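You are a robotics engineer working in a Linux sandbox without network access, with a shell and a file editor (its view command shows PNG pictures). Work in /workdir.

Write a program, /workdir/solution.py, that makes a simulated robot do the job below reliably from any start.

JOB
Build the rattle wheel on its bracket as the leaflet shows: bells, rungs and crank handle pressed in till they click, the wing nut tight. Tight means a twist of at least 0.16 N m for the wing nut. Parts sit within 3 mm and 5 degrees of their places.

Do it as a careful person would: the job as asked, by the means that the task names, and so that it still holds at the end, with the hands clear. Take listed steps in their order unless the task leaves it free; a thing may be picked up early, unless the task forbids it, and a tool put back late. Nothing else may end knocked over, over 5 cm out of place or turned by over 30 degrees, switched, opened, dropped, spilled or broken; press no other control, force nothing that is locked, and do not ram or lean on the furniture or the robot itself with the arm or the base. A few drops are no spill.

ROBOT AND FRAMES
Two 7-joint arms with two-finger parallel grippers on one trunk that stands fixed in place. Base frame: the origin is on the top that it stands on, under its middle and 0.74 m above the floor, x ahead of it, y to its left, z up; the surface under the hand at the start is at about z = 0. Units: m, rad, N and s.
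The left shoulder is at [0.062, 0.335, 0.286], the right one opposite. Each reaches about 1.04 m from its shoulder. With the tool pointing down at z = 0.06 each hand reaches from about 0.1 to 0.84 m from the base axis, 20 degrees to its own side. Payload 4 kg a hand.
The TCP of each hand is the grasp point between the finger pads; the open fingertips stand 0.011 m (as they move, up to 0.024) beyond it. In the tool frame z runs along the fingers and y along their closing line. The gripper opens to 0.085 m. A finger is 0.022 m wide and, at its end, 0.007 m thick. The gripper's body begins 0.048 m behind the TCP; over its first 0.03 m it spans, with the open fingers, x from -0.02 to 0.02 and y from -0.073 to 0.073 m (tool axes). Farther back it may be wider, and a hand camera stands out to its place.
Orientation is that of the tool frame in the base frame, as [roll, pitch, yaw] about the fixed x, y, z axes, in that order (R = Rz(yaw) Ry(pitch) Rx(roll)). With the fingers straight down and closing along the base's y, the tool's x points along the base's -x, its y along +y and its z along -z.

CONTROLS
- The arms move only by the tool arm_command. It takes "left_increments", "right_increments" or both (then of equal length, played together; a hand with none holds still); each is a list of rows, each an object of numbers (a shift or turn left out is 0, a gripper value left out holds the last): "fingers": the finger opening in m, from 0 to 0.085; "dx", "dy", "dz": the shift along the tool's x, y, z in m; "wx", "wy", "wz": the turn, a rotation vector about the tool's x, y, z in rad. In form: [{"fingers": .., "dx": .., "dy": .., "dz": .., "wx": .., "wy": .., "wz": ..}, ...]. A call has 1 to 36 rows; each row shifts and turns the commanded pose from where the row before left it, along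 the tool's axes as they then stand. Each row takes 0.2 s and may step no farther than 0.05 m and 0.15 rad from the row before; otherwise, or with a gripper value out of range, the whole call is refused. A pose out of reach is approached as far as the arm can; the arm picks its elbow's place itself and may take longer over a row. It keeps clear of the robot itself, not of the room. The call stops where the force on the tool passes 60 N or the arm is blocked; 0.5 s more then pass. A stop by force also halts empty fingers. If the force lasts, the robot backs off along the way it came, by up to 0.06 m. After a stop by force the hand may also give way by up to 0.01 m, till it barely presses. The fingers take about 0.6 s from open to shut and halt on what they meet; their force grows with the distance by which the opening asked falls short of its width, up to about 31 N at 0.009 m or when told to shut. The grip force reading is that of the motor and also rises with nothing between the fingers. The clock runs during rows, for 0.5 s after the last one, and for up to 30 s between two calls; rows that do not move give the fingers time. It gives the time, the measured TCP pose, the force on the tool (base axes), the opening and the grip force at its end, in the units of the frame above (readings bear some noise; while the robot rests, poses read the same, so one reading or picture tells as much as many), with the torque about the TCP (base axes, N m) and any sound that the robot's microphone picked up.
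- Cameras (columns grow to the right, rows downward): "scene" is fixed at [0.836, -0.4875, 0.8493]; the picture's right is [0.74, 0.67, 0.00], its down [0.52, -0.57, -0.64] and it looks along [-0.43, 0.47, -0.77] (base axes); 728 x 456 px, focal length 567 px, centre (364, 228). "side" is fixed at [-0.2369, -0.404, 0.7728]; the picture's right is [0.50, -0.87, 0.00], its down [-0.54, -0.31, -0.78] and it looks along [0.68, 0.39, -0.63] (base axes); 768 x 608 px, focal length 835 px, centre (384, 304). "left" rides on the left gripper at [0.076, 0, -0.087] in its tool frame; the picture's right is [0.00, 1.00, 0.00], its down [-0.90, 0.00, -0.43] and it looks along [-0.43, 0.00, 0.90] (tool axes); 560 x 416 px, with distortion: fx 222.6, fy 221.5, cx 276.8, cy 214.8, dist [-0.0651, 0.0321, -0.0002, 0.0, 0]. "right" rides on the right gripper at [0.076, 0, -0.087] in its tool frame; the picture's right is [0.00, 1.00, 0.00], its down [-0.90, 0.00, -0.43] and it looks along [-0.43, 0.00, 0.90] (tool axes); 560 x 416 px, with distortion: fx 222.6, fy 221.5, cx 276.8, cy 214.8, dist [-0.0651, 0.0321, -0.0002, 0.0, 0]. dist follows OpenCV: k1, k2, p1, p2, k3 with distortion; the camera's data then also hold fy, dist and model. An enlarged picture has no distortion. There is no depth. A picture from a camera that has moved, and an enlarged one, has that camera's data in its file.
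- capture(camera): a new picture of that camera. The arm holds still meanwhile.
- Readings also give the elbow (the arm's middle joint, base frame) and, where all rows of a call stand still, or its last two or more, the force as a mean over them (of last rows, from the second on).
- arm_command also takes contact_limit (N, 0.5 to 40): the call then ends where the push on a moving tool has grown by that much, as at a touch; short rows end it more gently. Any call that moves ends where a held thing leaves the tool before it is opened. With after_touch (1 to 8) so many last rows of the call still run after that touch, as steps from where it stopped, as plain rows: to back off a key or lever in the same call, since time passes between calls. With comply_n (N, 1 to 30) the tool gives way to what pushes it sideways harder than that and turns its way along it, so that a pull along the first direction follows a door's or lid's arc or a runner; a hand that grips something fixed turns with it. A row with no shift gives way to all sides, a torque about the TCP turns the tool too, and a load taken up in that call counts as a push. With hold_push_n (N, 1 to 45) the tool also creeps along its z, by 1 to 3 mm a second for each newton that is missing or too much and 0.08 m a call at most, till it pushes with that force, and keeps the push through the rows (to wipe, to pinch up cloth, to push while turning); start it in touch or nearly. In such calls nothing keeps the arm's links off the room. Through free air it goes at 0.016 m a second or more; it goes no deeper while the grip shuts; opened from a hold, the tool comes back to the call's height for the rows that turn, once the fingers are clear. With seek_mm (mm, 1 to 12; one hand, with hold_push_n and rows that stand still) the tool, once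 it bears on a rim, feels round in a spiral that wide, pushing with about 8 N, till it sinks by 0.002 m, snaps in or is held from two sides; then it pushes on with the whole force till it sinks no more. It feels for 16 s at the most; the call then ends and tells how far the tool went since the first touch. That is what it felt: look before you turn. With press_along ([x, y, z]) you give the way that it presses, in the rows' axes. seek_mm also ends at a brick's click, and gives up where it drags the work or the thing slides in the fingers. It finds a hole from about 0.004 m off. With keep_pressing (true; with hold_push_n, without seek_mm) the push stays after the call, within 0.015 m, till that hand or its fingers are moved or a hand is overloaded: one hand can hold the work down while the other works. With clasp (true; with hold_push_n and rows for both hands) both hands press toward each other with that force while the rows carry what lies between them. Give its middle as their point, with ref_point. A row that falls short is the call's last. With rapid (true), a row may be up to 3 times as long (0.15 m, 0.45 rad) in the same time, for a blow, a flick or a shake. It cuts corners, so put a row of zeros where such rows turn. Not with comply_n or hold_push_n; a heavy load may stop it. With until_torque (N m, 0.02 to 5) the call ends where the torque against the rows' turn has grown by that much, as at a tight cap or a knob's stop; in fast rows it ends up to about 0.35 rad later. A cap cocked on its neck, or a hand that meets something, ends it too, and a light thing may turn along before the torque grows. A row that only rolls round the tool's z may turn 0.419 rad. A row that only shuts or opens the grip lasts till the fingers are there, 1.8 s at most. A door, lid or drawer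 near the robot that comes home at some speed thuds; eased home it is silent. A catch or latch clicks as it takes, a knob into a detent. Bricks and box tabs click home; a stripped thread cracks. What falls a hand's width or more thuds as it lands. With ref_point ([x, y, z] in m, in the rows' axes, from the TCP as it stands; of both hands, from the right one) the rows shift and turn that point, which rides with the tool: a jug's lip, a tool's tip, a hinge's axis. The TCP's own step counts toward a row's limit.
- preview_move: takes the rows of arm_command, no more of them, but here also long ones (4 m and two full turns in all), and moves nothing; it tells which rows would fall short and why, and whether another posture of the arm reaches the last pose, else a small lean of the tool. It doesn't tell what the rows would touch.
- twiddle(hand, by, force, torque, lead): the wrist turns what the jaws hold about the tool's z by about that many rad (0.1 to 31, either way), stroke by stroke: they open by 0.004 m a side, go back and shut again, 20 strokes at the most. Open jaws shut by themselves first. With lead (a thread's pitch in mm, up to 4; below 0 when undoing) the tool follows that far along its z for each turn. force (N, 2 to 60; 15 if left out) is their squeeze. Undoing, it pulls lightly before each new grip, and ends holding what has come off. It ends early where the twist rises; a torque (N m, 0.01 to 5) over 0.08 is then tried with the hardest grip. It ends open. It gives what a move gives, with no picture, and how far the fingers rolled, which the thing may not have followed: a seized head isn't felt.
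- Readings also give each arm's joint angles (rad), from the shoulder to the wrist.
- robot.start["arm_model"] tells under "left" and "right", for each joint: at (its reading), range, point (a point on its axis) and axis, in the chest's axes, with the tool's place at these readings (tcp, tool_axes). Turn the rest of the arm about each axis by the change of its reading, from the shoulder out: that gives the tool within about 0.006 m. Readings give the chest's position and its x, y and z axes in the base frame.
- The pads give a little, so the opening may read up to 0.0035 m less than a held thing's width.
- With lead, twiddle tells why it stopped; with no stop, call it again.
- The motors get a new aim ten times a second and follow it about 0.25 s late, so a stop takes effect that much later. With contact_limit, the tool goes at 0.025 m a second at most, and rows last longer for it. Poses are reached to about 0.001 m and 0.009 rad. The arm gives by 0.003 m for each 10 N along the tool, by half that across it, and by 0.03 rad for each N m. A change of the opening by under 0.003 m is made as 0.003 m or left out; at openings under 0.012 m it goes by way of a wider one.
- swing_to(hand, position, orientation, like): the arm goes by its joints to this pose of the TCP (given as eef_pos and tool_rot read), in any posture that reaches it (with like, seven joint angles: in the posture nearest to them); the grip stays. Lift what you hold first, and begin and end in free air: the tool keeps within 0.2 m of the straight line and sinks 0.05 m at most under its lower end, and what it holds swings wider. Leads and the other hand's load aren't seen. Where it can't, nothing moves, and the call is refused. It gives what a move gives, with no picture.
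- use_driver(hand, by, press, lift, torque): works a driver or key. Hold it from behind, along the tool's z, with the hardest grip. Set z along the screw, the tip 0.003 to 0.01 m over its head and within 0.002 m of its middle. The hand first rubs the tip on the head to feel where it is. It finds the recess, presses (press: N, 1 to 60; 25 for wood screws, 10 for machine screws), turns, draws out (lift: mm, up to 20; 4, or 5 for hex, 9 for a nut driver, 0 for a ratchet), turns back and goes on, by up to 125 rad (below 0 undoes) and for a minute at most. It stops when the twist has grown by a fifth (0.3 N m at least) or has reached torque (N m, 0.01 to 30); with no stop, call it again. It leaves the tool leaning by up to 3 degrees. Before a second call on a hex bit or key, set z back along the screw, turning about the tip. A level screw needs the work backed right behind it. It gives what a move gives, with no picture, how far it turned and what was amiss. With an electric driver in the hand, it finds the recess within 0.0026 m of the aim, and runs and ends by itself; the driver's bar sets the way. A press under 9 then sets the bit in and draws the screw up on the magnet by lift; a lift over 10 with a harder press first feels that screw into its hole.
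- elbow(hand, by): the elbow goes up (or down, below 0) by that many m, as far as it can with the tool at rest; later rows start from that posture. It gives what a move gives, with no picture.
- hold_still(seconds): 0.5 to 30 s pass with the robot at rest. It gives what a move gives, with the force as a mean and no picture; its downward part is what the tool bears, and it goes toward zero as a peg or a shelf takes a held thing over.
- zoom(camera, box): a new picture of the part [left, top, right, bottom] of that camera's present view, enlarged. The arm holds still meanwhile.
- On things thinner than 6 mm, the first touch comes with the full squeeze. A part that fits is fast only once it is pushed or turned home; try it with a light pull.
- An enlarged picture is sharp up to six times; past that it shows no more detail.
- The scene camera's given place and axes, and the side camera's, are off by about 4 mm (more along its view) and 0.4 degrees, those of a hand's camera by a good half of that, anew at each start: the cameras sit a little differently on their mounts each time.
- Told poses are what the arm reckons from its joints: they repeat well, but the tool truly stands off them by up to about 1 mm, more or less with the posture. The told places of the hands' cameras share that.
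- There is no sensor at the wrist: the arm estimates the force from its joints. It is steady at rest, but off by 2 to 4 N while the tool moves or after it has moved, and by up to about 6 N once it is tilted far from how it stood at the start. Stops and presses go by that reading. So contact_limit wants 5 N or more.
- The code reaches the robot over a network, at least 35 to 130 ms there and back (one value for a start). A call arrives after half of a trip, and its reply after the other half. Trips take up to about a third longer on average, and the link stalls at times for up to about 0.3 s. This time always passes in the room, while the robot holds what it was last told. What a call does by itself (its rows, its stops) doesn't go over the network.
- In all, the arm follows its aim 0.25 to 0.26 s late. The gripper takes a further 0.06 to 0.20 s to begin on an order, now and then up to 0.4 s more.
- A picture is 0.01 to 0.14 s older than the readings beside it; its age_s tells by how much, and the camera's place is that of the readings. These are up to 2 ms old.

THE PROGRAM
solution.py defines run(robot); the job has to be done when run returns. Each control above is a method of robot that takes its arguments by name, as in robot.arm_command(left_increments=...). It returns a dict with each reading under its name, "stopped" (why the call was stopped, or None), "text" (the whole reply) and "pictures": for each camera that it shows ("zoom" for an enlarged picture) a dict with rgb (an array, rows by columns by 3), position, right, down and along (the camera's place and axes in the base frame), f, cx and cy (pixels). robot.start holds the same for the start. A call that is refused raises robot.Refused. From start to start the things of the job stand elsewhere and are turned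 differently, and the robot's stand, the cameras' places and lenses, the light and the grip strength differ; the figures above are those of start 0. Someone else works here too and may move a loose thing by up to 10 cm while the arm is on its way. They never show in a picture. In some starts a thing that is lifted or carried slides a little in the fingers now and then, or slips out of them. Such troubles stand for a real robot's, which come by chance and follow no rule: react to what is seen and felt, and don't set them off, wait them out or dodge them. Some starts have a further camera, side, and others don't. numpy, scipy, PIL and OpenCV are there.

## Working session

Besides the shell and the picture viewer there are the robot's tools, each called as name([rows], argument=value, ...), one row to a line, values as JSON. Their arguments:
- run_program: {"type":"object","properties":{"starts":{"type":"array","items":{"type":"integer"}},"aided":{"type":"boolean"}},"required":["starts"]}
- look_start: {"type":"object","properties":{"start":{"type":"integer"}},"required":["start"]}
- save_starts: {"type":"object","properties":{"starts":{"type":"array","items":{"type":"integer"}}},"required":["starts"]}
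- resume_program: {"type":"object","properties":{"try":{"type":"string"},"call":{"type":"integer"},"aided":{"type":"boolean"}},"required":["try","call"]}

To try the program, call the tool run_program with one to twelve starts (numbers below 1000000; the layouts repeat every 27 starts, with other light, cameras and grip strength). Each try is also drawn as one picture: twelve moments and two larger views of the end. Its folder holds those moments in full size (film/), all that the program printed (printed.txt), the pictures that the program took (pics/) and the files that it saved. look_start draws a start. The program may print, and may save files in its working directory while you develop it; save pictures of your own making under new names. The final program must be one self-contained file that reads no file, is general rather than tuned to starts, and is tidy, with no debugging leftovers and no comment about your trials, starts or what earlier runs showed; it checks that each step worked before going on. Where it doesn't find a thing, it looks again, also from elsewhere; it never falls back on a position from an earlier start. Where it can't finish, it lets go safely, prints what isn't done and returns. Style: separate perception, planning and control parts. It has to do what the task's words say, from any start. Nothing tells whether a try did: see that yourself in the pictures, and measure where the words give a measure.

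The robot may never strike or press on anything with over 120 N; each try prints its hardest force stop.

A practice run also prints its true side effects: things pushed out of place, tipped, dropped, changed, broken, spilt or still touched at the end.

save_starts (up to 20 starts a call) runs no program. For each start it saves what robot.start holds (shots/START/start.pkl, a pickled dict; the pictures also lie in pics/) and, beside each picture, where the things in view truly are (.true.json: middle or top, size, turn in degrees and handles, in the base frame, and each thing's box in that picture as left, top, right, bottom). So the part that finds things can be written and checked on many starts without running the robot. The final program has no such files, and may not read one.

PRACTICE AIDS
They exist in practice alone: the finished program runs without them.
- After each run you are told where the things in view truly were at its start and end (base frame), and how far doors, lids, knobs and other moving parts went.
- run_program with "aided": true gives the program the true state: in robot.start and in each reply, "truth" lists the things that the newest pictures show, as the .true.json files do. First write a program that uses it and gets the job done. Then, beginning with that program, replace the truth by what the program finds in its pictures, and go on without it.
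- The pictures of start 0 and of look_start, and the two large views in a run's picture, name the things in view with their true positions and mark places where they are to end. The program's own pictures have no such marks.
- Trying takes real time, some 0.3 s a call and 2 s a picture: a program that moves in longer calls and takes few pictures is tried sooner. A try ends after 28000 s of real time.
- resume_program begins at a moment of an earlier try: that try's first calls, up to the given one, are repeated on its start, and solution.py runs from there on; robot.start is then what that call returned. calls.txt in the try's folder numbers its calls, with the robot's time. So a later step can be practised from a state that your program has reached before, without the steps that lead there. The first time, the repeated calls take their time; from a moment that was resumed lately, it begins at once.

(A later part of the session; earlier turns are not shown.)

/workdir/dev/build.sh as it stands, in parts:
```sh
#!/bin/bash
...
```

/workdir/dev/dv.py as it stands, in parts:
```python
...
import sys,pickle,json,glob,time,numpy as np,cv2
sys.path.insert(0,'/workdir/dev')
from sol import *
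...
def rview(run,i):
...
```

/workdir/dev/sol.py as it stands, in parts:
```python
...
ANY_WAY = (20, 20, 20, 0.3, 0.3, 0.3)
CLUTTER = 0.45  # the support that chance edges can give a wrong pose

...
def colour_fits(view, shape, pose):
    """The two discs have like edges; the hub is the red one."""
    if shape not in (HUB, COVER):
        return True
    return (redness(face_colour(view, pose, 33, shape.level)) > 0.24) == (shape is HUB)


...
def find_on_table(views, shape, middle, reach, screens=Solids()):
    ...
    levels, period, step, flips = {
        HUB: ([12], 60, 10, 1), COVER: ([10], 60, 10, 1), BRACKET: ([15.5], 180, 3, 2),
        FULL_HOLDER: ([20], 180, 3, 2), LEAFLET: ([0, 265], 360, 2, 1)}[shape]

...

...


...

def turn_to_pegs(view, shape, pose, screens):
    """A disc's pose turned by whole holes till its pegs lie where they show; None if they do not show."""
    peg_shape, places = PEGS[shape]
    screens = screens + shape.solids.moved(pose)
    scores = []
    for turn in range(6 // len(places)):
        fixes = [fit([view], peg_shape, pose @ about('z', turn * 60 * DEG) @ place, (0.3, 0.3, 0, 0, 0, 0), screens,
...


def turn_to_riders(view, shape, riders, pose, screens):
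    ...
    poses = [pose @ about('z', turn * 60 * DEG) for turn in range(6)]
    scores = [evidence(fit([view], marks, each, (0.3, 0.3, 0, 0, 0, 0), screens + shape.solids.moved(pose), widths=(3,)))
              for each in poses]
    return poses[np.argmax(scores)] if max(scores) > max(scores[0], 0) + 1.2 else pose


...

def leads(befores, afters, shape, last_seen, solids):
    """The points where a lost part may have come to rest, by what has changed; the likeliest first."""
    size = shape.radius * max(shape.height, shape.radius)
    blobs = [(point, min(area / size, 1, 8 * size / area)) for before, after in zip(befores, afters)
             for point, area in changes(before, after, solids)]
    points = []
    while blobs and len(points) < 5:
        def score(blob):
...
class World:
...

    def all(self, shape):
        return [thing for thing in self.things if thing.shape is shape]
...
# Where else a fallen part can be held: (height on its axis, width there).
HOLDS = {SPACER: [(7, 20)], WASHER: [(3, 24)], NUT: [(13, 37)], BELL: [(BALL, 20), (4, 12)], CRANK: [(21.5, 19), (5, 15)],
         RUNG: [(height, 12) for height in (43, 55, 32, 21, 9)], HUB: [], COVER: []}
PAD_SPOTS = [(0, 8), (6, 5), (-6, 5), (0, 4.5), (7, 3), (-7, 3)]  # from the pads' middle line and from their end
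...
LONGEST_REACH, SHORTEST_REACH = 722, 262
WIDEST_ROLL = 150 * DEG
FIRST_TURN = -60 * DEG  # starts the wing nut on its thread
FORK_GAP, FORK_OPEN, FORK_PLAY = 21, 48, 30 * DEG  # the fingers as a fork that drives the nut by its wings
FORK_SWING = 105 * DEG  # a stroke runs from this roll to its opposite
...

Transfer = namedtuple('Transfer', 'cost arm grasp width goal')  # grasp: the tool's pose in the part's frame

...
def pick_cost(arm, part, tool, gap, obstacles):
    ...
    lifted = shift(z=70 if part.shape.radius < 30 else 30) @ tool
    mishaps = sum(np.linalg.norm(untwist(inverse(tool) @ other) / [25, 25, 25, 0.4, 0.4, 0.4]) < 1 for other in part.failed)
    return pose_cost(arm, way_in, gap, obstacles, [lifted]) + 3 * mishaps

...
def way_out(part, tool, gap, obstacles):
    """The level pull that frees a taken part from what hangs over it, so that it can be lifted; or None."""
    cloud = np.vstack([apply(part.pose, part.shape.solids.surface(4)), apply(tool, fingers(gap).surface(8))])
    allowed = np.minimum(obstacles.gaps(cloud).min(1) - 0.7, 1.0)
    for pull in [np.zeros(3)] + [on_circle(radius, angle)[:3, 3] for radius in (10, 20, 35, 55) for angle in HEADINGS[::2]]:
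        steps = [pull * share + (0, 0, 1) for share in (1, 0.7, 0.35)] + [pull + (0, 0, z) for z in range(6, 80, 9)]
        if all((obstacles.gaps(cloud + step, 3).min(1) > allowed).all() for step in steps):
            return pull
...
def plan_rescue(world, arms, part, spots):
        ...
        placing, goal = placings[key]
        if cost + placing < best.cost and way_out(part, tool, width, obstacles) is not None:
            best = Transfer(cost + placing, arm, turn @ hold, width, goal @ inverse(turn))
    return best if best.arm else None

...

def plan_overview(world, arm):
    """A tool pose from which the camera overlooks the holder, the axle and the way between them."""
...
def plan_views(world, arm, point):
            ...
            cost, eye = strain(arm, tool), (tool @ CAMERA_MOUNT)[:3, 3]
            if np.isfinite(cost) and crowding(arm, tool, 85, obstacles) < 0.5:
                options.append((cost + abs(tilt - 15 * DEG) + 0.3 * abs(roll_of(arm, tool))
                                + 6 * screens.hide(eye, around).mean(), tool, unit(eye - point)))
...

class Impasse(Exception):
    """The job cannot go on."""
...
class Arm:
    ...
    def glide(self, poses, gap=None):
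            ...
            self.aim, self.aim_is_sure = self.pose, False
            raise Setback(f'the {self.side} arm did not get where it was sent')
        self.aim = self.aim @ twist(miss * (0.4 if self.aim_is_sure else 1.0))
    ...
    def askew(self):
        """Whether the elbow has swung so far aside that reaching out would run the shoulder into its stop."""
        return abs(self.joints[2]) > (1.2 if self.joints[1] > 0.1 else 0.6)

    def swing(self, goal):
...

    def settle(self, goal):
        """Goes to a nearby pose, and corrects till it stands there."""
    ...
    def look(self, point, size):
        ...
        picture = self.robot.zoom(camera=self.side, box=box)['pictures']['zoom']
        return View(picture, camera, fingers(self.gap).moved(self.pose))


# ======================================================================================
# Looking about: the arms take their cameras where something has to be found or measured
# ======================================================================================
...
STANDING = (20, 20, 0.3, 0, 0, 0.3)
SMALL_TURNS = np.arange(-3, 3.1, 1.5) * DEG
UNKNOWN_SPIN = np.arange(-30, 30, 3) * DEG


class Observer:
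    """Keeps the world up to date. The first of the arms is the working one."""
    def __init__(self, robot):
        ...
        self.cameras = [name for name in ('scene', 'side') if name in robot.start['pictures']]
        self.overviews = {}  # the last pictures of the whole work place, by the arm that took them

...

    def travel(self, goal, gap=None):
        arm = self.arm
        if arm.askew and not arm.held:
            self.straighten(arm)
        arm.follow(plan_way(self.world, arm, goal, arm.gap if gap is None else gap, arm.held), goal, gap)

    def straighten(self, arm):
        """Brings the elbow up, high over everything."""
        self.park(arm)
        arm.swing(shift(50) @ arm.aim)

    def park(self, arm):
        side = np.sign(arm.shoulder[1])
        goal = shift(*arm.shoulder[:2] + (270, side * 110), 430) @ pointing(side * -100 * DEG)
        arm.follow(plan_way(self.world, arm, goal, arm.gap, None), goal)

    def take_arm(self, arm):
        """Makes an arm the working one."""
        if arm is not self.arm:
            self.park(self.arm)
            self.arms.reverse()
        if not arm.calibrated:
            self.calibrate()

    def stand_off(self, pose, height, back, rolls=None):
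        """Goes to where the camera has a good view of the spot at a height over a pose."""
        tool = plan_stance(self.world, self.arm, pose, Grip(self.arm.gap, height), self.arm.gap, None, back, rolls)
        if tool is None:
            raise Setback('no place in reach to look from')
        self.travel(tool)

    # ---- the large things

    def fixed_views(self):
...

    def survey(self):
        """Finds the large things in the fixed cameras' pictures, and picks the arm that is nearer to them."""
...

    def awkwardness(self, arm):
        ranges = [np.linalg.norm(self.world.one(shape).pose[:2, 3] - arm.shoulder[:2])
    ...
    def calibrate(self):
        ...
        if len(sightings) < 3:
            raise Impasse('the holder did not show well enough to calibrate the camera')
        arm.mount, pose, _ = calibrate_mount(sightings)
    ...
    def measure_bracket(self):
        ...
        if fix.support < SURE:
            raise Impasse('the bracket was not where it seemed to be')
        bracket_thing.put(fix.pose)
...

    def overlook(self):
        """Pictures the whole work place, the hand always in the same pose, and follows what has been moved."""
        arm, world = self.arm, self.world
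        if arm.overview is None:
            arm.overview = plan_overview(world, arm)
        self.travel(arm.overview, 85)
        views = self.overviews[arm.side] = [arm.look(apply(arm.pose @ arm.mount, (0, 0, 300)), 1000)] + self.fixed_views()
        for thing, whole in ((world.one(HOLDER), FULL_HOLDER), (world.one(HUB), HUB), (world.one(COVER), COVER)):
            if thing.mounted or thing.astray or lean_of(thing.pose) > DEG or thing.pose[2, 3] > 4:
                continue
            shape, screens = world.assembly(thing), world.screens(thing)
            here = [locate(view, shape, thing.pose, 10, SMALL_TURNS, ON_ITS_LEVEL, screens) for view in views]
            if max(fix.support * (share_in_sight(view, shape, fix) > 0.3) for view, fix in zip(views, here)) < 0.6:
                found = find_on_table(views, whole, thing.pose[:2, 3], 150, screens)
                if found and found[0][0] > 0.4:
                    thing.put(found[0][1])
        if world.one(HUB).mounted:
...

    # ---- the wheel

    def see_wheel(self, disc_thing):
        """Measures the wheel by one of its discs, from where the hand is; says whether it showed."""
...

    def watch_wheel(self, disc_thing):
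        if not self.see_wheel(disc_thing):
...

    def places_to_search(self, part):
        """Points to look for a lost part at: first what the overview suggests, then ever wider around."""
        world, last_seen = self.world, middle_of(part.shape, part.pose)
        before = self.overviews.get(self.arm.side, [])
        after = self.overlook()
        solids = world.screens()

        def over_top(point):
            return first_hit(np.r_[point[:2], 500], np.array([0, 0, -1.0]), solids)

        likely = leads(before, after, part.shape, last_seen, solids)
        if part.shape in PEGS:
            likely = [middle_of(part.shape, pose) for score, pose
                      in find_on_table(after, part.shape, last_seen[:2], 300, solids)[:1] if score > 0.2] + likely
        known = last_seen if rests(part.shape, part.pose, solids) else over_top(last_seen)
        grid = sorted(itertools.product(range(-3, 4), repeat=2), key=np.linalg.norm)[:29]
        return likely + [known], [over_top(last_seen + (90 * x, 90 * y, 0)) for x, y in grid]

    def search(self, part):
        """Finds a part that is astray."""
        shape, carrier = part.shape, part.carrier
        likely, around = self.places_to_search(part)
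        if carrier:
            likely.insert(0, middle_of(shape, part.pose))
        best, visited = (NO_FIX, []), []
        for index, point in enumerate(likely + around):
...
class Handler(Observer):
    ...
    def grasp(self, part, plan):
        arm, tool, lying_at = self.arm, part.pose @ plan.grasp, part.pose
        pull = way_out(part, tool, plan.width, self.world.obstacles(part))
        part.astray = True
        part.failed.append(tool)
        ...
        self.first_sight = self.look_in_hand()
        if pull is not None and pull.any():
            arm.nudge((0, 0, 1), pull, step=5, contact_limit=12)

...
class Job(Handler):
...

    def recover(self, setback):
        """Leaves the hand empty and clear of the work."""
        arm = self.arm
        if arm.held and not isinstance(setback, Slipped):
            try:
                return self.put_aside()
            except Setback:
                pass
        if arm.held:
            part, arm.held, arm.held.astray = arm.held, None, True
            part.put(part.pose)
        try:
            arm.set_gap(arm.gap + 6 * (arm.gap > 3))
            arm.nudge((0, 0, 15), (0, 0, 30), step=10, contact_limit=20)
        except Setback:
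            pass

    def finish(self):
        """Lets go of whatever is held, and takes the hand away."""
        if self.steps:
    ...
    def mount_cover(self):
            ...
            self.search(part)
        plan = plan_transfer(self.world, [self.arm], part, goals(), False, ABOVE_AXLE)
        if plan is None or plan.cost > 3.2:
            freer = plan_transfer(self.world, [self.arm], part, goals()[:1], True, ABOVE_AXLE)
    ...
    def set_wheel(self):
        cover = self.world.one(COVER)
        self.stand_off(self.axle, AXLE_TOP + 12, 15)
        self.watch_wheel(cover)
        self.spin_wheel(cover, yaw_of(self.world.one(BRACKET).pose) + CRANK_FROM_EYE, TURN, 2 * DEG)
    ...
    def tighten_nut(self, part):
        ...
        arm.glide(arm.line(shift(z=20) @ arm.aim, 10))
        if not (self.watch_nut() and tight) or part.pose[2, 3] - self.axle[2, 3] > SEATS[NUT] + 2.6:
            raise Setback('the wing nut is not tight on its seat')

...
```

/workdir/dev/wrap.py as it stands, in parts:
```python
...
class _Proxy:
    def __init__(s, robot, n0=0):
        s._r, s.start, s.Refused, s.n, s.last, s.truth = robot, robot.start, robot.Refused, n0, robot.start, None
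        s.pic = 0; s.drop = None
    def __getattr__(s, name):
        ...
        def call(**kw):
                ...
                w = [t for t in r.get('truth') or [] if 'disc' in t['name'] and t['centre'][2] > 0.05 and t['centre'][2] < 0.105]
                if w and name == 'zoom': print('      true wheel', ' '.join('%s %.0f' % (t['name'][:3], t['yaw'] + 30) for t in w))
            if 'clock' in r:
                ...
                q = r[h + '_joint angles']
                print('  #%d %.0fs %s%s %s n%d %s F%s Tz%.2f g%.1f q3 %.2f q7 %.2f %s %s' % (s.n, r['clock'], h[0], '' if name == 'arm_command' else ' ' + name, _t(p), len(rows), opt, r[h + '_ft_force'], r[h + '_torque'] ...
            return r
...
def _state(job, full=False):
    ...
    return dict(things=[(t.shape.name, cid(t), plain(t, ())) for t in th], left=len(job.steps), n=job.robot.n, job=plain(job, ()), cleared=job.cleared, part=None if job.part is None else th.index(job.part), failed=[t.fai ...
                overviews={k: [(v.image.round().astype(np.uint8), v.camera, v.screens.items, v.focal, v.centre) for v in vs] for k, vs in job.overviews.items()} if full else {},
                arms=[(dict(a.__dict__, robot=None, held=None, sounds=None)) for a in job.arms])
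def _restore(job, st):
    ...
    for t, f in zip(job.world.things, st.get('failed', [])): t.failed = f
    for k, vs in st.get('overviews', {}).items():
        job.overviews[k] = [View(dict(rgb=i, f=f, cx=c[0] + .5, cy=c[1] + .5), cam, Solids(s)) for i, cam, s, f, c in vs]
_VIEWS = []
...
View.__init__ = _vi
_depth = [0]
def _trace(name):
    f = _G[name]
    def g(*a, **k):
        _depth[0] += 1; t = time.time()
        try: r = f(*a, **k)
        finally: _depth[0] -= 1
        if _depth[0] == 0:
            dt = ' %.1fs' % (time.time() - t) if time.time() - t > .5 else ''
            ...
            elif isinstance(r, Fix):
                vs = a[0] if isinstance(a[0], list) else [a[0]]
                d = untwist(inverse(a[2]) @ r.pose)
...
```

```bash
cd /workdir; cat > dev/f1.py <<'EOF'
from dv import *
run='028_start7'; w=rworld(run,167); v=rview(run,68); hub=w.one(HUB)
f=v.fits[0]; pose=f['pose']; scr=Solids(f['screens']); riders=w.riders(hub)
pegs=[(PEGS[HUB][0],p) for p in PEGS[HUB][1]]
marks=Shape('marks',[],Solids(),22,HUB.hull).joined(pegs+riders)
ims=[]
for t in range(6):
    p=pose@about('z',t*60*DEG); x=fit([v],marks,p,(.3,.3,0,0,0,0),scr+HUB.solids.moved(pose),widths=(3,))
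    print(t,round(x.support,2),x.count,round(evidence(x),2))
    if t in(0,4): ims.append(draw(v,[(marks,p)],1,str(t),scr+HUB.solids.moved(pose)))
show(ims,2)
EOF
cd dev; python f1.py
```

```text
0 0.61 29 0.89
1 0.19 29 -1.42
2 0.0 0 -0.0
3 0.74 86 2.64
4 0.59 86 1.29
5 0.0 0 -0.0
```

View /workdir/tmp/a.png

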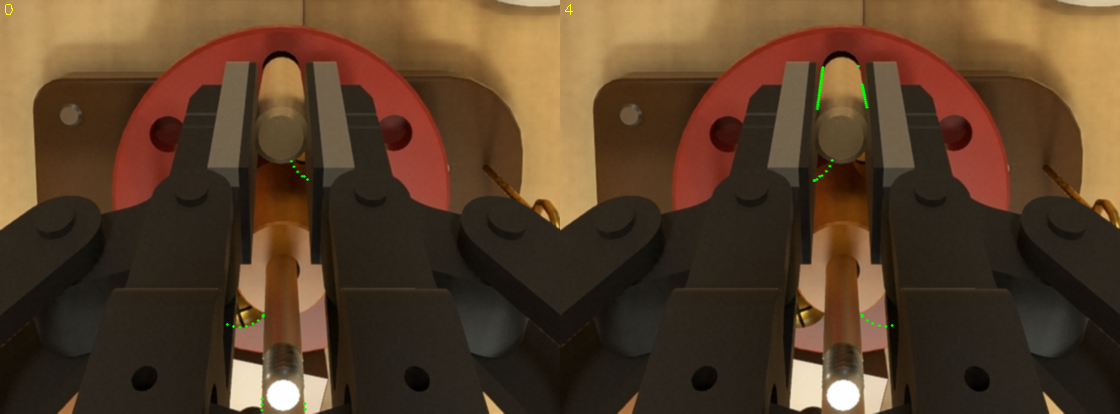

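```bash
cd /workdir; cat > dev/ed.py <<'EOF'
import glob
def sub(a, b, n=1):
    hits = [p for p in sorted(glob.glob('/workdir/src/*.py')) if a in open(p).read()]
    assert len(hits) == 1, (hits, a)
    s = open(hits[0]).read()
    assert n == 0 or s.count(a) == 1, (s.count(a), a)
    open(hits[0], 'w').write(s.replace(a, b))
def between(a, b, new):
    "replaces from the start of a up to (not including) b"
    hits = [p for p in sorted(glob.glob('/workdir/src/*.py')) if a in open(p).read()]
    assert len(hits) == 1, (hits, a)
    s = open(hits[0]).read(); assert s.count(a) == 1, a
    i = s.index(a); j = s.index(b, i + len(a)) if b else len(s)
    open(hits[0], 'w').write(s[:i] + new + s[j:])
EOF
cat > tmp/e.py <<'EOF'
import sys; sys.path.insert(0,'/workdir/dev')
from ed import *
# 1. pull is part of the plan
sub("Transfer = namedtuple('Transfer', 'cost arm grasp width goal')  # grasp: the tool's pose in the part's frame",
    "# grasp: the tool's pose in the part's frame; pull: the level shift that frees the part before it is lifted\nTransfer = namedtuple('Transfer', 'cost arm grasp width goal pull', defaults=[np.zeros(3)])")
sub("""    cloud = np.vstack([apply(part.pose, part.shape.solids.surface(4)), apply(tool, fingers(gap).surface(8))])
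""", """    skin = part.shape.solids.surface(4)
    cloud = np.vstack([apply(part.pose, skin[np.hypot(*skin[:, :2].T) > 5.5]), apply(tool, fingers(gap).surface(8))])
""")
sub("""    for pull in [np.zeros(3)] + [on_circle(radius, angle)[:3, 3] for radius in (10, 20, 35, 55) for angle in HEADINGS[::2]]:
        steps = [pull * share + (0, 0, 1) for share in (1, 0.7, 0.35)] + [pull + (0, 0, z) for z in range(6, 80, 9)]
""", """    pulls = [on_circle(radius, angle)[:3, 3] for radius in (10, 20, 35, 55) for angle in HEADINGS[::2]]
    for pull in [np.zeros(3)] + pulls:
        steps = [pull + (0, 0, z) for z in range(6, 80, 9)]
        steps += [pull * share + (0, 0, 1) for share in np.linspace(1, 0, int(np.linalg.norm(pull) / 4), False)]
""")
sub("""        if cost + placing < best.cost and way_out(part, tool, width, obstacles) is not None:
            best = Transfer(cost + placing, arm, turn @ hold, width, goal @ inverse(turn))
""", """        pull = way_out(part, tool, width, obstacles) if cost + placing < best.cost else None
        if pull is not None:
            best = Transfer(cost + placing, arm, turn @ hold, width, goal @ inverse(turn), pull)
""")
sub("        pull = way_out(part, tool, plan.width, self.world.obstacles(part))\n", "")
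sub("""        if pull is not None and pull.any():
            arm.nudge((0, 0, 1), pull, step=5, contact_limit=12)""", """        if plan.pull.any():
            arm.nudge((0, 0, 1), plan.pull, step=5, contact_limit=6)""")
# 2. the wheel
between("    def see_wheel(self, disc_thing):", "    def watch_wheel", '''    def see_wheel(self, disc_thing, from_afar=False):
        """Measures the wheel by one of its discs, from where the hand is; says whether it showed.

        Only from afar does enough of it show to tell a turn by whole holes.
        """
        world, hub = self.world, self.world.one(HUB)
        view = self.arm.look(apply(disc_thing.pose, (0, 0, 15)), 135)
        shape, screens = world.assembly(disc_thing), world.screens(disc_thing)
        guess, fix = self.on_axle(SEATS[disc_thing.shape], yaw_of(disc_thing.pose)), NO_FIX
        for turn in np.array(sorted(range(-175, 181, 5) if from_afar else range(-30, 31, 5), key=abs)) * DEG:
            if fix.support < 0.8:
                other = fit([view], shape, guess @ about('z', turn), (1, 1, 2, 0, 0, 0.3), screens)
                fix = other if other.support > fix.support + (0.02 if abs(turn) < 0.55 else 0.05) else fix
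        if fix.support < SURE or abs(fix.pose[2, 3] - guess[2, 3]) > 4:
            return False
        pose = fix.pose
        if from_afar:
            pose = turn_to_riders(view, disc_thing.shape, world.riders(disc_thing), pose, screens)
        hub.put(pose @ inverse(disc_thing.pose) @ hub.pose)
        return True

''')
sub("""    scores = [evidence(fit([view], marks, each, (0.3, 0.3, 0, 0, 0, 0), screens + shape.solids.moved(pose), widths=(3,)))
              for each in poses]
""", """    screens = screens + shape.solids.moved(pose)
    scores = [evidence(fit([view], marks, each, (0.3, 0.3, 0, 0, 0, 0), screens, widths=(3,))) for each in poses]
""")
sub("""        cover = self.world.one(COVER)
        self.stand_off(self.axle, AXLE_TOP + 12, 15)""", """        cover = self.world.one(COVER)
        self.overlook()
        self.stand_off(self.axle, AXLE_TOP + 12, 15)""")
sub("""        plan = plan_transfer(self.world, [self.arm], part, goals(), False, ABOVE_AXLE)
        if plan is None or""", """        self.overlook()
        plan = plan_transfer(self.world, [self.arm], part, goals(), False, ABOVE_AXLE)
        if plan is None or""")
# 3. stuck arms
sub('''class Impasse(Exception):''', '''class FellShort(Setback):
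    """The arm did not get where it was sent."""


class Impasse(Exception):''')
sub("raise Setback(f'the {self.side} arm did not get where", "raise FellShort(f'the {self.side} arm did not get where")
sub('''        """Whether the elbow has swung so far aside that reaching out would run the shoulder into its stop."""
        return abs(self.joints[2]) > (1.2 if self.joints[1] > 0.1 else 0.6)
''', '''        """Whether the elbow or the wrist has swung so far aside that a joint might run into its stop."""
        return abs(self.joints[2]) > (1.2 if self.joints[1] > 0.1 else 0.6) or abs(self.joints[4]) > 1.9
''')
between("    def travel(self, goal, gap=None):", "    def take_arm", '''    def travel(self, goal, gap=None):
        """Takes the working hand to a pose, over everything; an arm that has run into a stop is straightened first."""
        arm = self.arm
        if arm.askew and not arm.held:
            self.straighten(arm)
        try:
            self.go(arm, goal, gap)
        except FellShort:
            self.straighten(arm)
            self.go(arm, goal, gap)

    def go(self, arm, goal, gap=None):
        arm.follow(plan_way(self.world, arm, goal, arm.gap if gap is None else gap, arm.held), goal, gap)

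    def straighten(self, arm):
        """Brings the arm back to its usual posture, high over everything."""
        try:
            self.go(arm, parking(arm))
        except FellShort:
            for unwind in (0, 0.4, 0.4):
                arm.roll(-unwind * arm.joints[6], 0.3)
                arm.rise_to(PARKING_HEIGHT)
            if arm.pose[2, 3] < PARKING_HEIGHT - 100:
                raise
        arm.swing(shift(50) @ parking(arm))

    def park(self, arm):
        try:
            self.go(arm, parking(arm))
        except FellShort:
            self.straighten(arm)

''')
sub('''    def settle(self, goal):''', '''    def rise_to(self, height):
        """Goes straight up to a height, as far as it can."""
        self.run(self.line(shift(z=max(0, height - self.aim[2, 3])) @ self.aim, 30))
        self.aim, self.aim_is_sure = self.pose, False

    def settle(self, goal):''')
sub('''def plan_overview(world, arm):''', '''def parking(arm):
    """A tool pose out of the way."""
    side = np.sign(arm.shoulder[1])
    return shift(*arm.shoulder[:2] + (270, side * 110), PARKING_HEIGHT) @ pointing(side * -100 * DEG)


def lookout(arm, number):
    """One of several tool poses from which the camera looks down on the arm's half of the table."""
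    ahead, aside = ((450, 200), (520, 380), (350, 60))[number % 3]
    return shift(ahead, np.sign(arm.shoulder[1]) * aside, PARKING_HEIGHT) @ pointing(0, 25 * DEG)


def plan_overview(world, arm):''')
sub("WIDEST_ROLL = 150 * DEG\n", "WIDEST_ROLL = 150 * DEG\nPARKING_HEIGHT = 430\n")
sub("            if np.isfinite(cost) and crowding(arm, tool, 85, obstacles) < 0.5:\n", "            if np.isfinite(cost) and posture(arm, tool)[5] > 0.6 and crowding(arm, tool, 85, obstacles) < 0.5:\n")
# 4. the nut
sub("""        if not (self.watch_nut() and tight) or part.pose[2, 3] - self.axle[2, 3] > SEATS[NUT] + 2.6:
            raise""", """        shown = self.watch_nut()
        if not (shown and tight and (self.run_down > FREE_TURNS or part.pose[2, 3] < SEATS[NUT] + 2.6)):
            raise""")
# 5. overview and leads
between("    def overlook(self):", "    # ---- the wheel", '''    def overlook(self):
        """Pictures the whole work place, the hand always in the same pose, and follows what has been moved."""
        arm, world = self.arm, self.world
        if arm.overview is None:
            arm.overview = plan_overview(world, arm)
        self.travel(arm.overview, 85)
        views = [arm.look_wide()] + self.fixed_views()
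        for thing in map(world.one, (HOLDER, HUB, COVER)):
            if not (thing.mounted or thing.astray or lean_of(thing.pose) > DEG or thing.pose[2, 3] > 4):
                thing.put(follow_on_table(views, world.assembly(thing), thing.pose, world.screens(thing)))
        if world.one(HUB).mounted:
            self.see_wheel(world.one(COVER if world.one(COVER).mounted else HUB), from_afar=True)
        self.overviews[arm.side] = Overview(views, [thing.pose for thing in world.things])
        return self.overviews[arm.side]

''')
sub("UNKNOWN_SPIN = np.arange(-30, 30, 3) * DEG\n", "UNKNOWN_SPIN = np.arange(-30, 30, 3) * DEG\n\nOverview = namedtuple('Overview', 'views poses')  # poses: of all things at that time\n")
sub("SMALL_TURNS = np.arange(-3, 3.1, 1.5) * DEG\n", "")
sub("CLUTTER = 0.45 ", "SMALL_TURNS = np.arange(-3, 3.1, 1.5) * DEG\nCLUTTER = 0.45 ")
sub('''def turn_to_pegs(view, shape, pose, screens):''', '''def follow_on_table(views, shape, pose, screens):
    """The pose of a large thing that someone may have moved since it was last seen."""
    for view in views:
        fix = locate(view, shape, pose, 10, SMALL_TURNS, ON_ITS_LEVEL, screens)
        if fix.support > 0.6 and share_in_sight(view, shape, fix) > 0.3:
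            return pose if apart(fix.pose, pose) < 5 else fix.pose
    found = find_on_table(views, shape, pose[:2, 3], 150, screens)
    if not found or found[0][0] < 0.4:
        return pose
    return upright(*found[0][1][:2, 3], pose[2, 3], yaw_of(pose) + wrap(yaw_of(found[0][1]) - yaw_of(pose), np.pi))


def turn_to_pegs(view, shape, pose, screens):''')
sub("""        HUB: ([12], 60, 10, 1), COVER: ([10], 60, 10, 1), BRACKET: ([15.5], 180, 3, 2),
        FULL_HOLDER: ([20], 180, 3, 2), LEAFLET: ([0, 265], 360, 2, 1)}[shape]""", """        HUB.name: ([12], 60, 10, 1), COVER.name: ([10], 60, 10, 1), BRACKET.name: ([15.5], 180, 3, 2),
        HOLDER.name: ([20], 180, 3, 2), LEAFLET.name: ([0, 265], 360, 2, 1)}[shape.name]""")
sub("""    if shape not in (HUB, COVER):
        return True
    return (redness(face_colour(view, pose, 33, shape.level)) > 0.24) == (shape is HUB)""", """    if shape.name not in (HUB.name, COVER.name):
        return True
    return (redness(face_colour(view, pose, 33, shape.level)) > 0.24) == (shape.name == HUB.name)""")
sub('''        return View(picture, camera, fingers(self.gap).moved(self.pose))
''', '''        return View(picture, camera, fingers(self.gap).moved(self.pose))

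    def look_wide(self):
        return self.look(apply(self.pose @ self.mount, (0, 0, 300)), 1000)
''')
sub('''def leads(befores, afters, shape, last_seen, solids):
    """The points where a lost part may have come to rest, by what has changed; the likeliest first."""
    size = shape.radius * max(shape.height, shape.radius)
    blobs = [(point, min(area / size, 1, 8 * size / area)) for before, after in zip(befores, afters)
             for point, area in changes(before, after, solids)]
    points = []
    while blobs and len(points) < 5:''', '''def leads(befores, afters, shape, last_seen, solids, moved):
    """The points where a lost part may have come to rest, by what has changed; the likeliest first.

    Changes at solids that are known to have moved count for little.
    """
    size = shape.radius * max(shape.height, shape.radius)
    blobs = [(point, min(area / size, 1, 8 * size / area) * (0.15 if (moved.gaps(point[None]) < 14).any() else 1))
             for before, after in zip(befores, afters) for point, area in changes(before, after, solids)]
    points = []
    while blobs and len(points) < 6:''')
between("    def places_to_search(self, part):", "    def search(self, part):", '''    def places_to_search(self, part):
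        """Points to look for a lost part at: the likely ones, and a grid that goes ever wider around."""
        world, shape, last_seen = self.world, part.shape, middle_of(part.shape, part.pose)
        before = self.overviews.get(self.arm.side, Overview([], []))
        after, solids = self.overlook(), world.screens()
        moved = sum((thing.shape.hull.moved(pose) for thing, old in zip(world.things, before.poses)
                     for pose in (old, thing.pose)[:2 - thing.astray]
                     if np.abs(apply(old, (40, 0, 0)) - apply(thing.pose, (40, 0, 0))).max() > 2), Solids())

        def over_top(point):
            return first_hit(np.r_[point[:2], 500], np.array([0, 0, -1.0]), solids)

        likely = leads(before.views, after.views, shape, last_seen, solids, moved)
        if shape in PEGS:
            found = find_on_table(after.views, shape, last_seen[:2], 300, solids)
            likely = [middle_of(shape, pose) for score, pose in found[:1] if score > 0.2] + likely
        if part.carrier or shape not in PEGS and rests(shape, part.pose, solids):
            likely.insert(0, last_seen)
        else:
            likely.append(over_top(last_seen))
        grid = sorted(itertools.product(range(-3, 4), repeat=2), key=np.linalg.norm)[:29]
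        return likely, [over_top(last_seen + (90 * x, 90 * y, 0)) for x, y in grid]

''')
sub("""        shape, carrier = part.shape, part.carrier
        likely, around = self.places_to_search(part)
        if carrier:
            likely.insert(0, middle_of(shape, part.pose))
""", """        shape, (likely, around) = part.shape, self.places_to_search(part)
""")
# 6. survey
between("    def survey(self):", "    def awkwardness", '''    def look_around(self):
        """New pictures of the table: with the arms out of the way, and by each hand from high up."""
        for arm in self.arms:
            arm.rise_to(PARKING_HEIGHT - 60)
            self.park(arm)
        views = self.fixed_views()
        for arm in self.arms:
            self.go(arm, lookout(arm, self.surveys - 1), 85)
            views.append(arm.look_wide())
            self.park(arm)
        return views

    def survey(self):
        """Finds the large things, picks the arm that is nearer to them, and measures them with its camera."""
        views = self.look_around() if self.surveys else [View(self.robot.start['pictures'][c]) for c in self.cameras]
        self.surveys += 1
        self.world = World()
        missing = self.world.lay_out(views, 0.52 - 0.07 * self.surveys)
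        if missing:
            raise Setback(f'the {missing.name} did not show clearly')
        self.arms.sort(key=self.awkwardness)
        self.park(self.arms[1])
        self.calibrate()

''')
sub("        self.overviews = {}  #", "        self.surveys = 0\n        self.overviews = {}  #")
sub("raise Impasse('the holder did not show", "raise Setback('the holder did not show")
sub("raise Impasse('the bracket was not where", "raise Setback('the bracket was not where")
sub('''    def all(self, shape):''', '''    def lay_out(self, views, least_score):
        """Adds the things as they stand before the work begins. Returns the first that is not found, if any."""
        middle, reach = (520, 0), 850
        for shape in (FULL_HOLDER, BRACKET, HUB, COVER, LEAFLET):
            found = find_on_table(views, shape, middle, reach, self.screens())
            if not found or found[0][0] < least_score:
                return shape
            pose = found[0][1]
            if shape is FULL_HOLDER:
                holder_thing = self.add(HOLDER, pose)
                for part, seat in HOLDER_SEATS:
                    self.add(part, pose @ seat, holder_thing)
                middle, reach = pose[:2, 3], 400
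            else:
                self.add(shape, pose)
            if shape is BRACKET:
                self.add(AXLE, pose)
                middle, reach = pose[:2, 3], 500
        return None

    def all(self, shape):''')
between("    def recover(self, setback):", "    def finish", '''    def recover(self, setback):
        """Leaves the hand empty and clear of the work."""
        arm = self.arm
        if arm.held and not isinstance(setback, Slipped):
            try:
                return self.put_aside()
            except (Setback, self.robot.Refused):
                pass
        if arm.held:
            part, arm.held = arm.held, None
            part.put(part.pose)
            part.astray = True
        try:
            arm.set_gap(arm.gap + 6 * (arm.gap > 3))
            arm.nudge((0, 0, 15), (0, 0, 30), step=10, contact_limit=20)
        except (Setback, self.robot.Refused):
            pass

''')
EOF
python tmp/e.py && python - <<'EOF'
p='/workdir/dev/wrap.py'; s=open(p).read()
s=s.replace("overviews={k: [(v.image.round().astype(np.uint8), v.camera, v.screens.items, v.focal, v.centre) for v in vs] for k, vs in job.overviews.items()}","overviews={k: ([(v.image.round().astype(np.uint8), v.camera, v.screens.items, v.focal, v.centre) for v in vs], ps) for k, (vs, ps) in job.overviews.items()}")
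s=s.replace("""    for k, vs in st.get('overviews', {}).items():
        job.overviews[k] = [View(dict(rgb=i, f=f, cx=c[0] + .5, cy=c[1] + .5), cam, Solids(s)) for i, cam, s, f, c in vs]""","""    for k, (vs, ps) in st.get('overviews', {}).items():
        job.overviews[k] = Overview([View(dict(rgb=i, f=f, cx=c[0] + .5, cy=c[1] + .5), cam, Solids(s)) for i, cam, s, f, c in vs], ps)""")
# quieter logs: only the best of a run of fits on one picture
s=s.replace("""                print('    %s %s pic%s %s sup %.2f n%d d%s%s' % (name, a[1].name, [v.id for v in vs], _x(r.pose), r.support, r.count, np.round(d * [1, 1, 1, 1 / DEG, 1 / DEG, 1 / DEG], 1), dt))""",
"""                _fitline((name, a[1].name, vs[0].id), r.support, '    %s %s pic%s %s sup %.2f n%d d%s%s' % (name, a[1].name, [v.id for v in vs], _x(r.pose), r.support, r.count, np.round(d * [1, 1, 1, 1 / DEG, 1 / DEG, 1 / DEG], 1), dt))""")
s=s.replace("_depth = [0]\n","""_depth = [0]
_pend = []
_print = print
def _flush():
    if _pend:
        b = max(_pend, key=lambda x: x[1]); n = len(_pend); first = _pend[0][1]; _pend.clear(); _print(b[2] + (' best of %d, first %.2f' % (n, first) if n > 1 else ''))
def print(*a, **k): _flush(); _print(*a, **k)
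def _fitline(key, s, line):
    if _pend and _pend[0][0] != key: _flush()
    _pend.append((key, s, line))
""")
s=s.replace("q3 %.2f q7 %.2f","q3 %.2f q5 %.2f q7 %.2f").replace("q[2], q[6]","q[2], q[4], q[6]")
s=s.replace("                if w and name == 'zoom': print(","                if w and name == 'zoom' and [t['yaw'] for t in w] != getattr(s, '_w', None): s._w = [t['yaw'] for t in w]; print(")
s=s.replace("        s.pic = 0; s.drop = None","        s.pic = 0; s.drop = None; s._w = None")
open(p,'w').write(s)
EOF
sed -i "s| -e 's/ q3 \[-0-9.\]\*//'| -e 's/ q3 [-0-9.]* q5 [-0-9.]*//'|" dev/lg; dev/build.sh dev/wrap.py; python -c "import solution"; awk 'length>120{print FILENAME": "FNR}' src/*.py
```

```text
src/50_planning.py: 9
src/50_planning.py: 114
```

save_starts(starts=[27,28,29,30,31,32,33,34,35,36,37,38,39,40])

```text
shots/27: start.pkl, pics/000_scene.true.json, pics/000_right.true.json, pics/000_left.true.json, pics/000_side.true.json
shots/28: start.pkl, pics/000_scene.true.json, pics/000_right.true.json, pics/000_left.true.json, pics/000_side.true.json
shots/29: start.pkl, pics/000_scene.true.json, pics/000_right.true.json, pics/000_left.true.json, pics/000_side.true.json
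shots/30: start.pkl, pics/000_scene.true.json, pics/000_right.true.json, pics/000_left.true.json, pics/000_side.true.json
shots/31: start.pkl, pics/000_scene.true.json, pics/000_right.true.json, pics/000_left.true.json, pics/000_side.true.json
shots/32: start.pkl, pics/000_scene.true.json, pics/000_right.true.json, pics/000_left.true.json, pics/000_side.true.json
shots/33: start.pkl, pics/000_scene.true.json, pics/000_right.true.json, pics/000_left.true.json, pics/000_side.true.json
shots/34: start.pkl, pics/000_scene.true.json, pics/000_right.true.json, pics/000_left.true.json, pics/000_side.true.json
shots/35: start.pkl, pics/000_scene.true.json, pics/000_right.true.json, pics/000_left.true.json, pics/000_side.true.json
shots/36: start.pkl, pics/000_scene.true.json, pics/000_right.true.json, pics/000_left.true.json, pics/000_side.true.json
shots/37: start.pkl, pics/000_scene.true.json, pics/000_right.true.json, pics/000_left.true.json, pics/000_side.true.json
shots/38: start.pkl, pics/000_scene.true.json, pics/000_right.true.json, pics/000_left.true.json, pics/000_side.true.json
shots/39: start.pkl, pics/000_scene.true.json, pics/000_right.true.json, pics/000_left.true.json, pics/000_side.true.json
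shots/40: start.pkl, pics/000_scene.true.json, pics/000_right.true.json, pics/000_left.true.json, pics/000_side.true.json
```

```bash
cd /workdir; cat > dev/f2.py <<'EOF'
from dv import *
import sol
names={'holder':'parts holder','hub disc':'hub disc','cover disc':'cover disc','leaflet':'leaflet'}
f0=sol.find_on_table
for s in map(int,sys.argv[2:]):
    st=start(s); T=truth(s); out=[]
    def f(views,shape,*a):
        r=f0(views,shape,*a)
        t=[x for x in T if names.get(shape.name,'zz') in x['name']]
        if r:
            e=np.linalg.norm(np.array(t[0]['centre'][:2])*1e3-r[0][1][:2,3]) if t else -1
            others=[sc for sc,p in r if apart(p,r[0][1])>30]
            out.append('%s %.2f/%.2f e%.0f'%(shape.name[:4],r[0][0],max(others,default=0),e))
        else: out.append(shape.name+' none')
        return r
    sol.find_on_table=f
    w=World(); t=time.time(); m=w.lay_out([View(st['pictures'][c]) for c in sys.argv[1].split(',')],-1)
    print(s,' | '.join(out),'%.0fs'%(time.time()-t),flush=True)
EOF
cd dev; (python f2.py scene $(seq 0 13) $(seq 27 40) > ../tmp/f2a.txt &  python f2.py scene,side $(seq 27 40) > ../tmp/f2b.txt; wait); cat ../tmp/f2a.txt ../tmp/f2b.txt
```

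```text
0 hold 0.32/-0.08 e10 | brac 0.34/0.02 e-1 | hub  0.47/-0.13 e14 | cove 0.45/-0.05 e16 | leaf 0.22/0.08 e17 11s
1 hold 0.29/0.01 e-1 | brac 0.37/0.04 e-1 | hub  0.43/0.02 e6 | cove 0.46/-0.09 e8 | leaf 0.24/0.10 e21 10s
2 hold 0.32/-0.08 e6 | brac 0.41/-0.02 e-1 | hub  0.46/0.00 e6 | cove 0.47/-0.14 e7 | leaf 0.30/0.02 e3 11s
3 hold 0.35/-0.11 e9 | brac 0.34/0.01 e-1 | hub  0.47/0.00 e11 | cove 0.45/-0.12 e14 | leaf 0.35/0.11 e9 12s
4 hold 0.34/-0.01 e15 | brac 0.33/0.04 e-1 | hub  0.48/-0.01 e13 | cove 0.45/-0.09 e14 | leaf 0.43/0.04 e19 10s
5 hold 0.37/-0.06 e8 | brac 0.29/0.02 e-1 | hub  0.45/0.00 e11 | cove 0.40/-0.06 e10 | leaf 0.11/0.04 e752 10s
6 hold 0.35/-0.06 e0 | brac 0.40/0.06 e-1 | hub  0.42/-0.14 e2 | cove 0.44/-0.13 e1 | leaf 0.47/0.02 e2 12s
7 hold 0.32/-0.07 e3 | brac 0.12/0.04 e-1 | hub  0.48/-0.25 e0 | cove 0.47/-0.11 e2 | leaf 0.34/0.13 e-1 11s
8 hold 0.33/-0.09 e6 | brac 0.39/0.08 e-1 | hub  0.46/0.00 e7 | cove 0.43/-0.10 e7 | leaf 0.37/0.07 e8 10s
9 hold 0.35/-0.09 e6 | brac 0.39/-0.01 e-1 | hub  0.44/0.00 e5 | cove 0.46/-0.10 e4 | leaf 0.43/0.05 e5 10s
10 hold 0.31/0.00 e7 | brac 0.36/0.09 e-1 | hub  0.49/0.05 e6 | cove 0.49/-0.12 e6 | leaf 0.46/0.01 e6 10s
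11 hold 0.35/-0.02 e8 | brac 0.45/0.05 e-1 | hub  0.46/0.00 e12 | cove 0.47/-0.10 e13 | leaf 0.31/0.04 e10 10s
12 hold 0.34/-0.01 e-1 | brac 0.44/0.09 e-1 | hub  0.49/-0.05 e12 | cove 0.48/0.03 e13 | leaf 0.34/0.03 e15 13s
13 hold 0.32/-0.11 e-1 | brac 0.36/0.03 e-1 | hub  0.43/0.00 e2 | cove 0.45/-0.11 e4 | leaf 0.45/0.09 e4 10s
27 hold 0.33/-0.09 e7 | brac 0.38/0.02 e-1 | hub  0.49/-0.10 e8 | cove 0.47/-0.13 e8 | leaf 0.41/0.11 e8 9s
28 hold 0.37/-0.03 e6 | brac 0.38/-0.01 e-1 | hub  0.51/-0.13 e7 | cove 0.50/-0.12 e7 | leaf 0.36/0.09 e11 10s
29 hold 0.28/-0.05 e10 | brac 0.39/0.02 e-1 | hub  0.49/0.00 e13 | cove 0.47/-0.09 e16 | leaf 0.45/-0.01 e15 10s
30 hold 0.36/-0.07 e13 | brac 0.32/-0.00 e-1 | hub  0.43/0.00 e19 | cove 0.43/-0.11 e22 | leaf 0.15/0.07 e12 9s
31 hold 0.25/-0.01 e13 | brac 0.29/0.03 e-1 | hub  0.47/-0.03 e11 | cove 0.45/-0.13 e12 | leaf 0.24/0.02 e20 12s
32 hold 0.39/-0.01 e8 | brac 0.43/0.09 e-1 | hub  0.52/-0.06 e7 | cove 0.50/-0.12 e8 | leaf 0.39/0.09 e5 11s
33 hold 0.31/-0.01 e5 | brac 0.43/0.10 e-1 | hub  0.47/0.08 e3 | cove 0.47/0.10 e3 | leaf 0.33/0.06 e3 11s
34 hold 0.34/-0.02 e-1 | brac 0.37/0.04 e-1 | hub  0.46/-0.07 e10 | cove 0.48/-0.08 e13 | leaf 0.45/-0.00 e-1 11s
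35 hold 0.36/-0.10 e5 | brac 0.37/-0.00 e-1 | hub  0.46/0.00 e7 | cove 0.47/-0.15 e5 | leaf 0.12/0.06 e24 12s
36 hold 0.26/-0.07 e8 | brac 0.41/0.14 e-1 | hub  0.45/0.00 e8 | cove 0.43/-0.08 e9 | leaf 0.44/0.06 e9 10s
37 hold 0.28/-0.00 e-1 | brac 0.35/0.07 e-1 | hub  0.44/-0.03 e6 | cove 0.45/-0.15 e5 | leaf 0.29/0.07 e10 11s
38 hold 0.34/-0.07 e6 | brac 0.44/0.05 e-1 | hub  0.43/0.00 e9 | cove 0.46/-0.11 e11 | leaf 0.42/0.17 e13 11s
39 hold 0.31/-0.03 e-1 | brac 0.41/0.05 e-1 | hub  0.47/0.00 e5 | cove 0.49/0.06 e6 | leaf 0.39/0.05 e9 11s
40 hold 0.35/0.02 e7 | brac 0.42/0.04 e-1 | hub  0.44/-0.01 e6 | cove 0.29/-0.12 e6 | leaf 0.27/0.04 e8 11s
27 hold 0.66/0.02 e5 | brac 0.79/0.07 e-1 | hub  0.96/-0.04 e5 | cove 0.93/-0.11 e5 | leaf 0.81/0.13 e4 22s
28 hold 0.77/-0.03 e3 | brac 0.77/0.19 e-1 | hub  0.99/-0.15 e4 | cove 0.97/-0.11 e4 | leaf 0.67/0.19 e3 24s
29 hold 0.65/0.05 e6 | brac 0.81/0.09 e-1 | hub  0.98/-0.07 e7 | cove 0.94/-0.01 e8 | leaf 0.74/0.06 e6 22s
30 hold 0.70/-0.06 e8 | brac 0.71/0.01 e-1 | hub  0.90/0.00 e11 | cove 0.54/0.03 e13 | leaf 0.66/0.20 e13 22s
31 hold 0.53/0.01 e8 | brac 0.63/0.12 e-1 | hub  0.93/0.04 e7 | cove 0.91/-0.03 e7 | leaf 0.72/0.25 e12 22s
32 hold 0.78/-0.01 e6 | brac 0.85/0.08 e-1 | hub  1.00/-0.05 e5 | cove 0.97/-0.13 e6 | leaf 0.79/0.11 e6 23s
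33 hold 0.66/-0.01 e3 | brac 0.84/0.10 e-1 | hub  0.94/0.04 e3 | cove 0.92/-0.10 e3 | leaf 0.76/0.19 e3 23s
34 hold 0.66/0.04 e-1 | brac 0.75/0.13 e-1 | hub  0.88/0.07 e6 | cove 0.96/0.16 e7 | leaf 0.82/0.03 e-1 22s
35 hold 0.71/-0.10 e4 | brac 0.76/0.03 e-1 | hub  0.96/-0.05 e5 | cove 0.94/-0.10 e4 | leaf 0.18/0.07 e12 23s
36 hold 0.62/-0.06 e3 | brac 0.76/0.05 e-1 | hub  0.92/-0.09 e3 | cove 0.91/-0.07 e4 | leaf 0.76/0.13 e6 23s
37 hold 0.65/-0.00 e-1 | brac 0.76/0.07 e-1 | hub  0.44/0.00 e6 | cove 0.91/-0.04 e3 | leaf 0.58/0.23 e8 23s
38 hold 0.70/-0.05 e2 | brac 0.86/0.07 e-1 | hub  0.86/0.00 e4 | cove 0.92/-0.06 e5 | leaf 0.86/0.16 e9 23s
39 hold 0.57/-0.03 e-1 | brac 0.80/0.05 e-1 | hub  0.95/0.03 e5 | cove 0.93/0.04 e5 | leaf 0.75/0.04 e5 23s
40 hold 0.72/0.02 e3 | brac 0.73/0.06 e-1 | hub  0.84/0.00 e4 | cove 0.71/-0.02 e5 | leaf 0.74/0.21 e4 23s
```

```bash
cd /workdir; cat > tmp/e.py <<'EOF'
import sys; sys.path.insert(0,'/workdir/dev')
from ed import *
sub("0.52 - 0.07 * self.surveys", "0.55 - 0.1 * self.surveys")
sub("""HOLDS = {SPACER: [(7, 20)], WASHER: [(3, 24)], NUT: [(13, 37)], BELL: [(BALL, 20), (4, 12)], CRANK: [(21.5, 19), (5, 15)],
         RUNG: [(height""", """HOLDS = {SPACER: [(7, 20)], WASHER: [(3, 24)], NUT: [(13, 37)], BELL: [(BALL, 20), (4, 12)],
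         CRANK: [(21.5, 19), (5, 15)], RUNG: [(height""")
sub("""    mishaps = sum(np.linalg.norm(untwist(inverse(tool) @ other) / [25, 25, 25, 0.4, 0.4, 0.4]) < 1 for other in part.failed)
""", """    mishaps = sum(np.linalg.norm(untwist(inverse(tool) @ other) / np.repeat((25, 0.4), 3)) < 1 for other in part.failed)
""")
EOF
python tmp/e.py; cat > dev/x_noside.py <<'EOF'

_ji0 = Job.__init__
def _ji1(self, robot):
    import os, re
    _ji0(self, robot)
    m = re.search(r'start(\d+)', os.getcwd()); print('cwd', os.getcwd())
    if m and int(m.group(1)) % 2 or not m and int(robot.start['pictures']['scene']['rgb'].sum()) % 2: self.cameras = ['scene']; print('NO SIDE CAMERA')
Job.__init__ = _ji1
EOF
dev/build.sh dev/x_noside.py dev/wrap.py; python -c "import solution"
```

```text
(no output)
```

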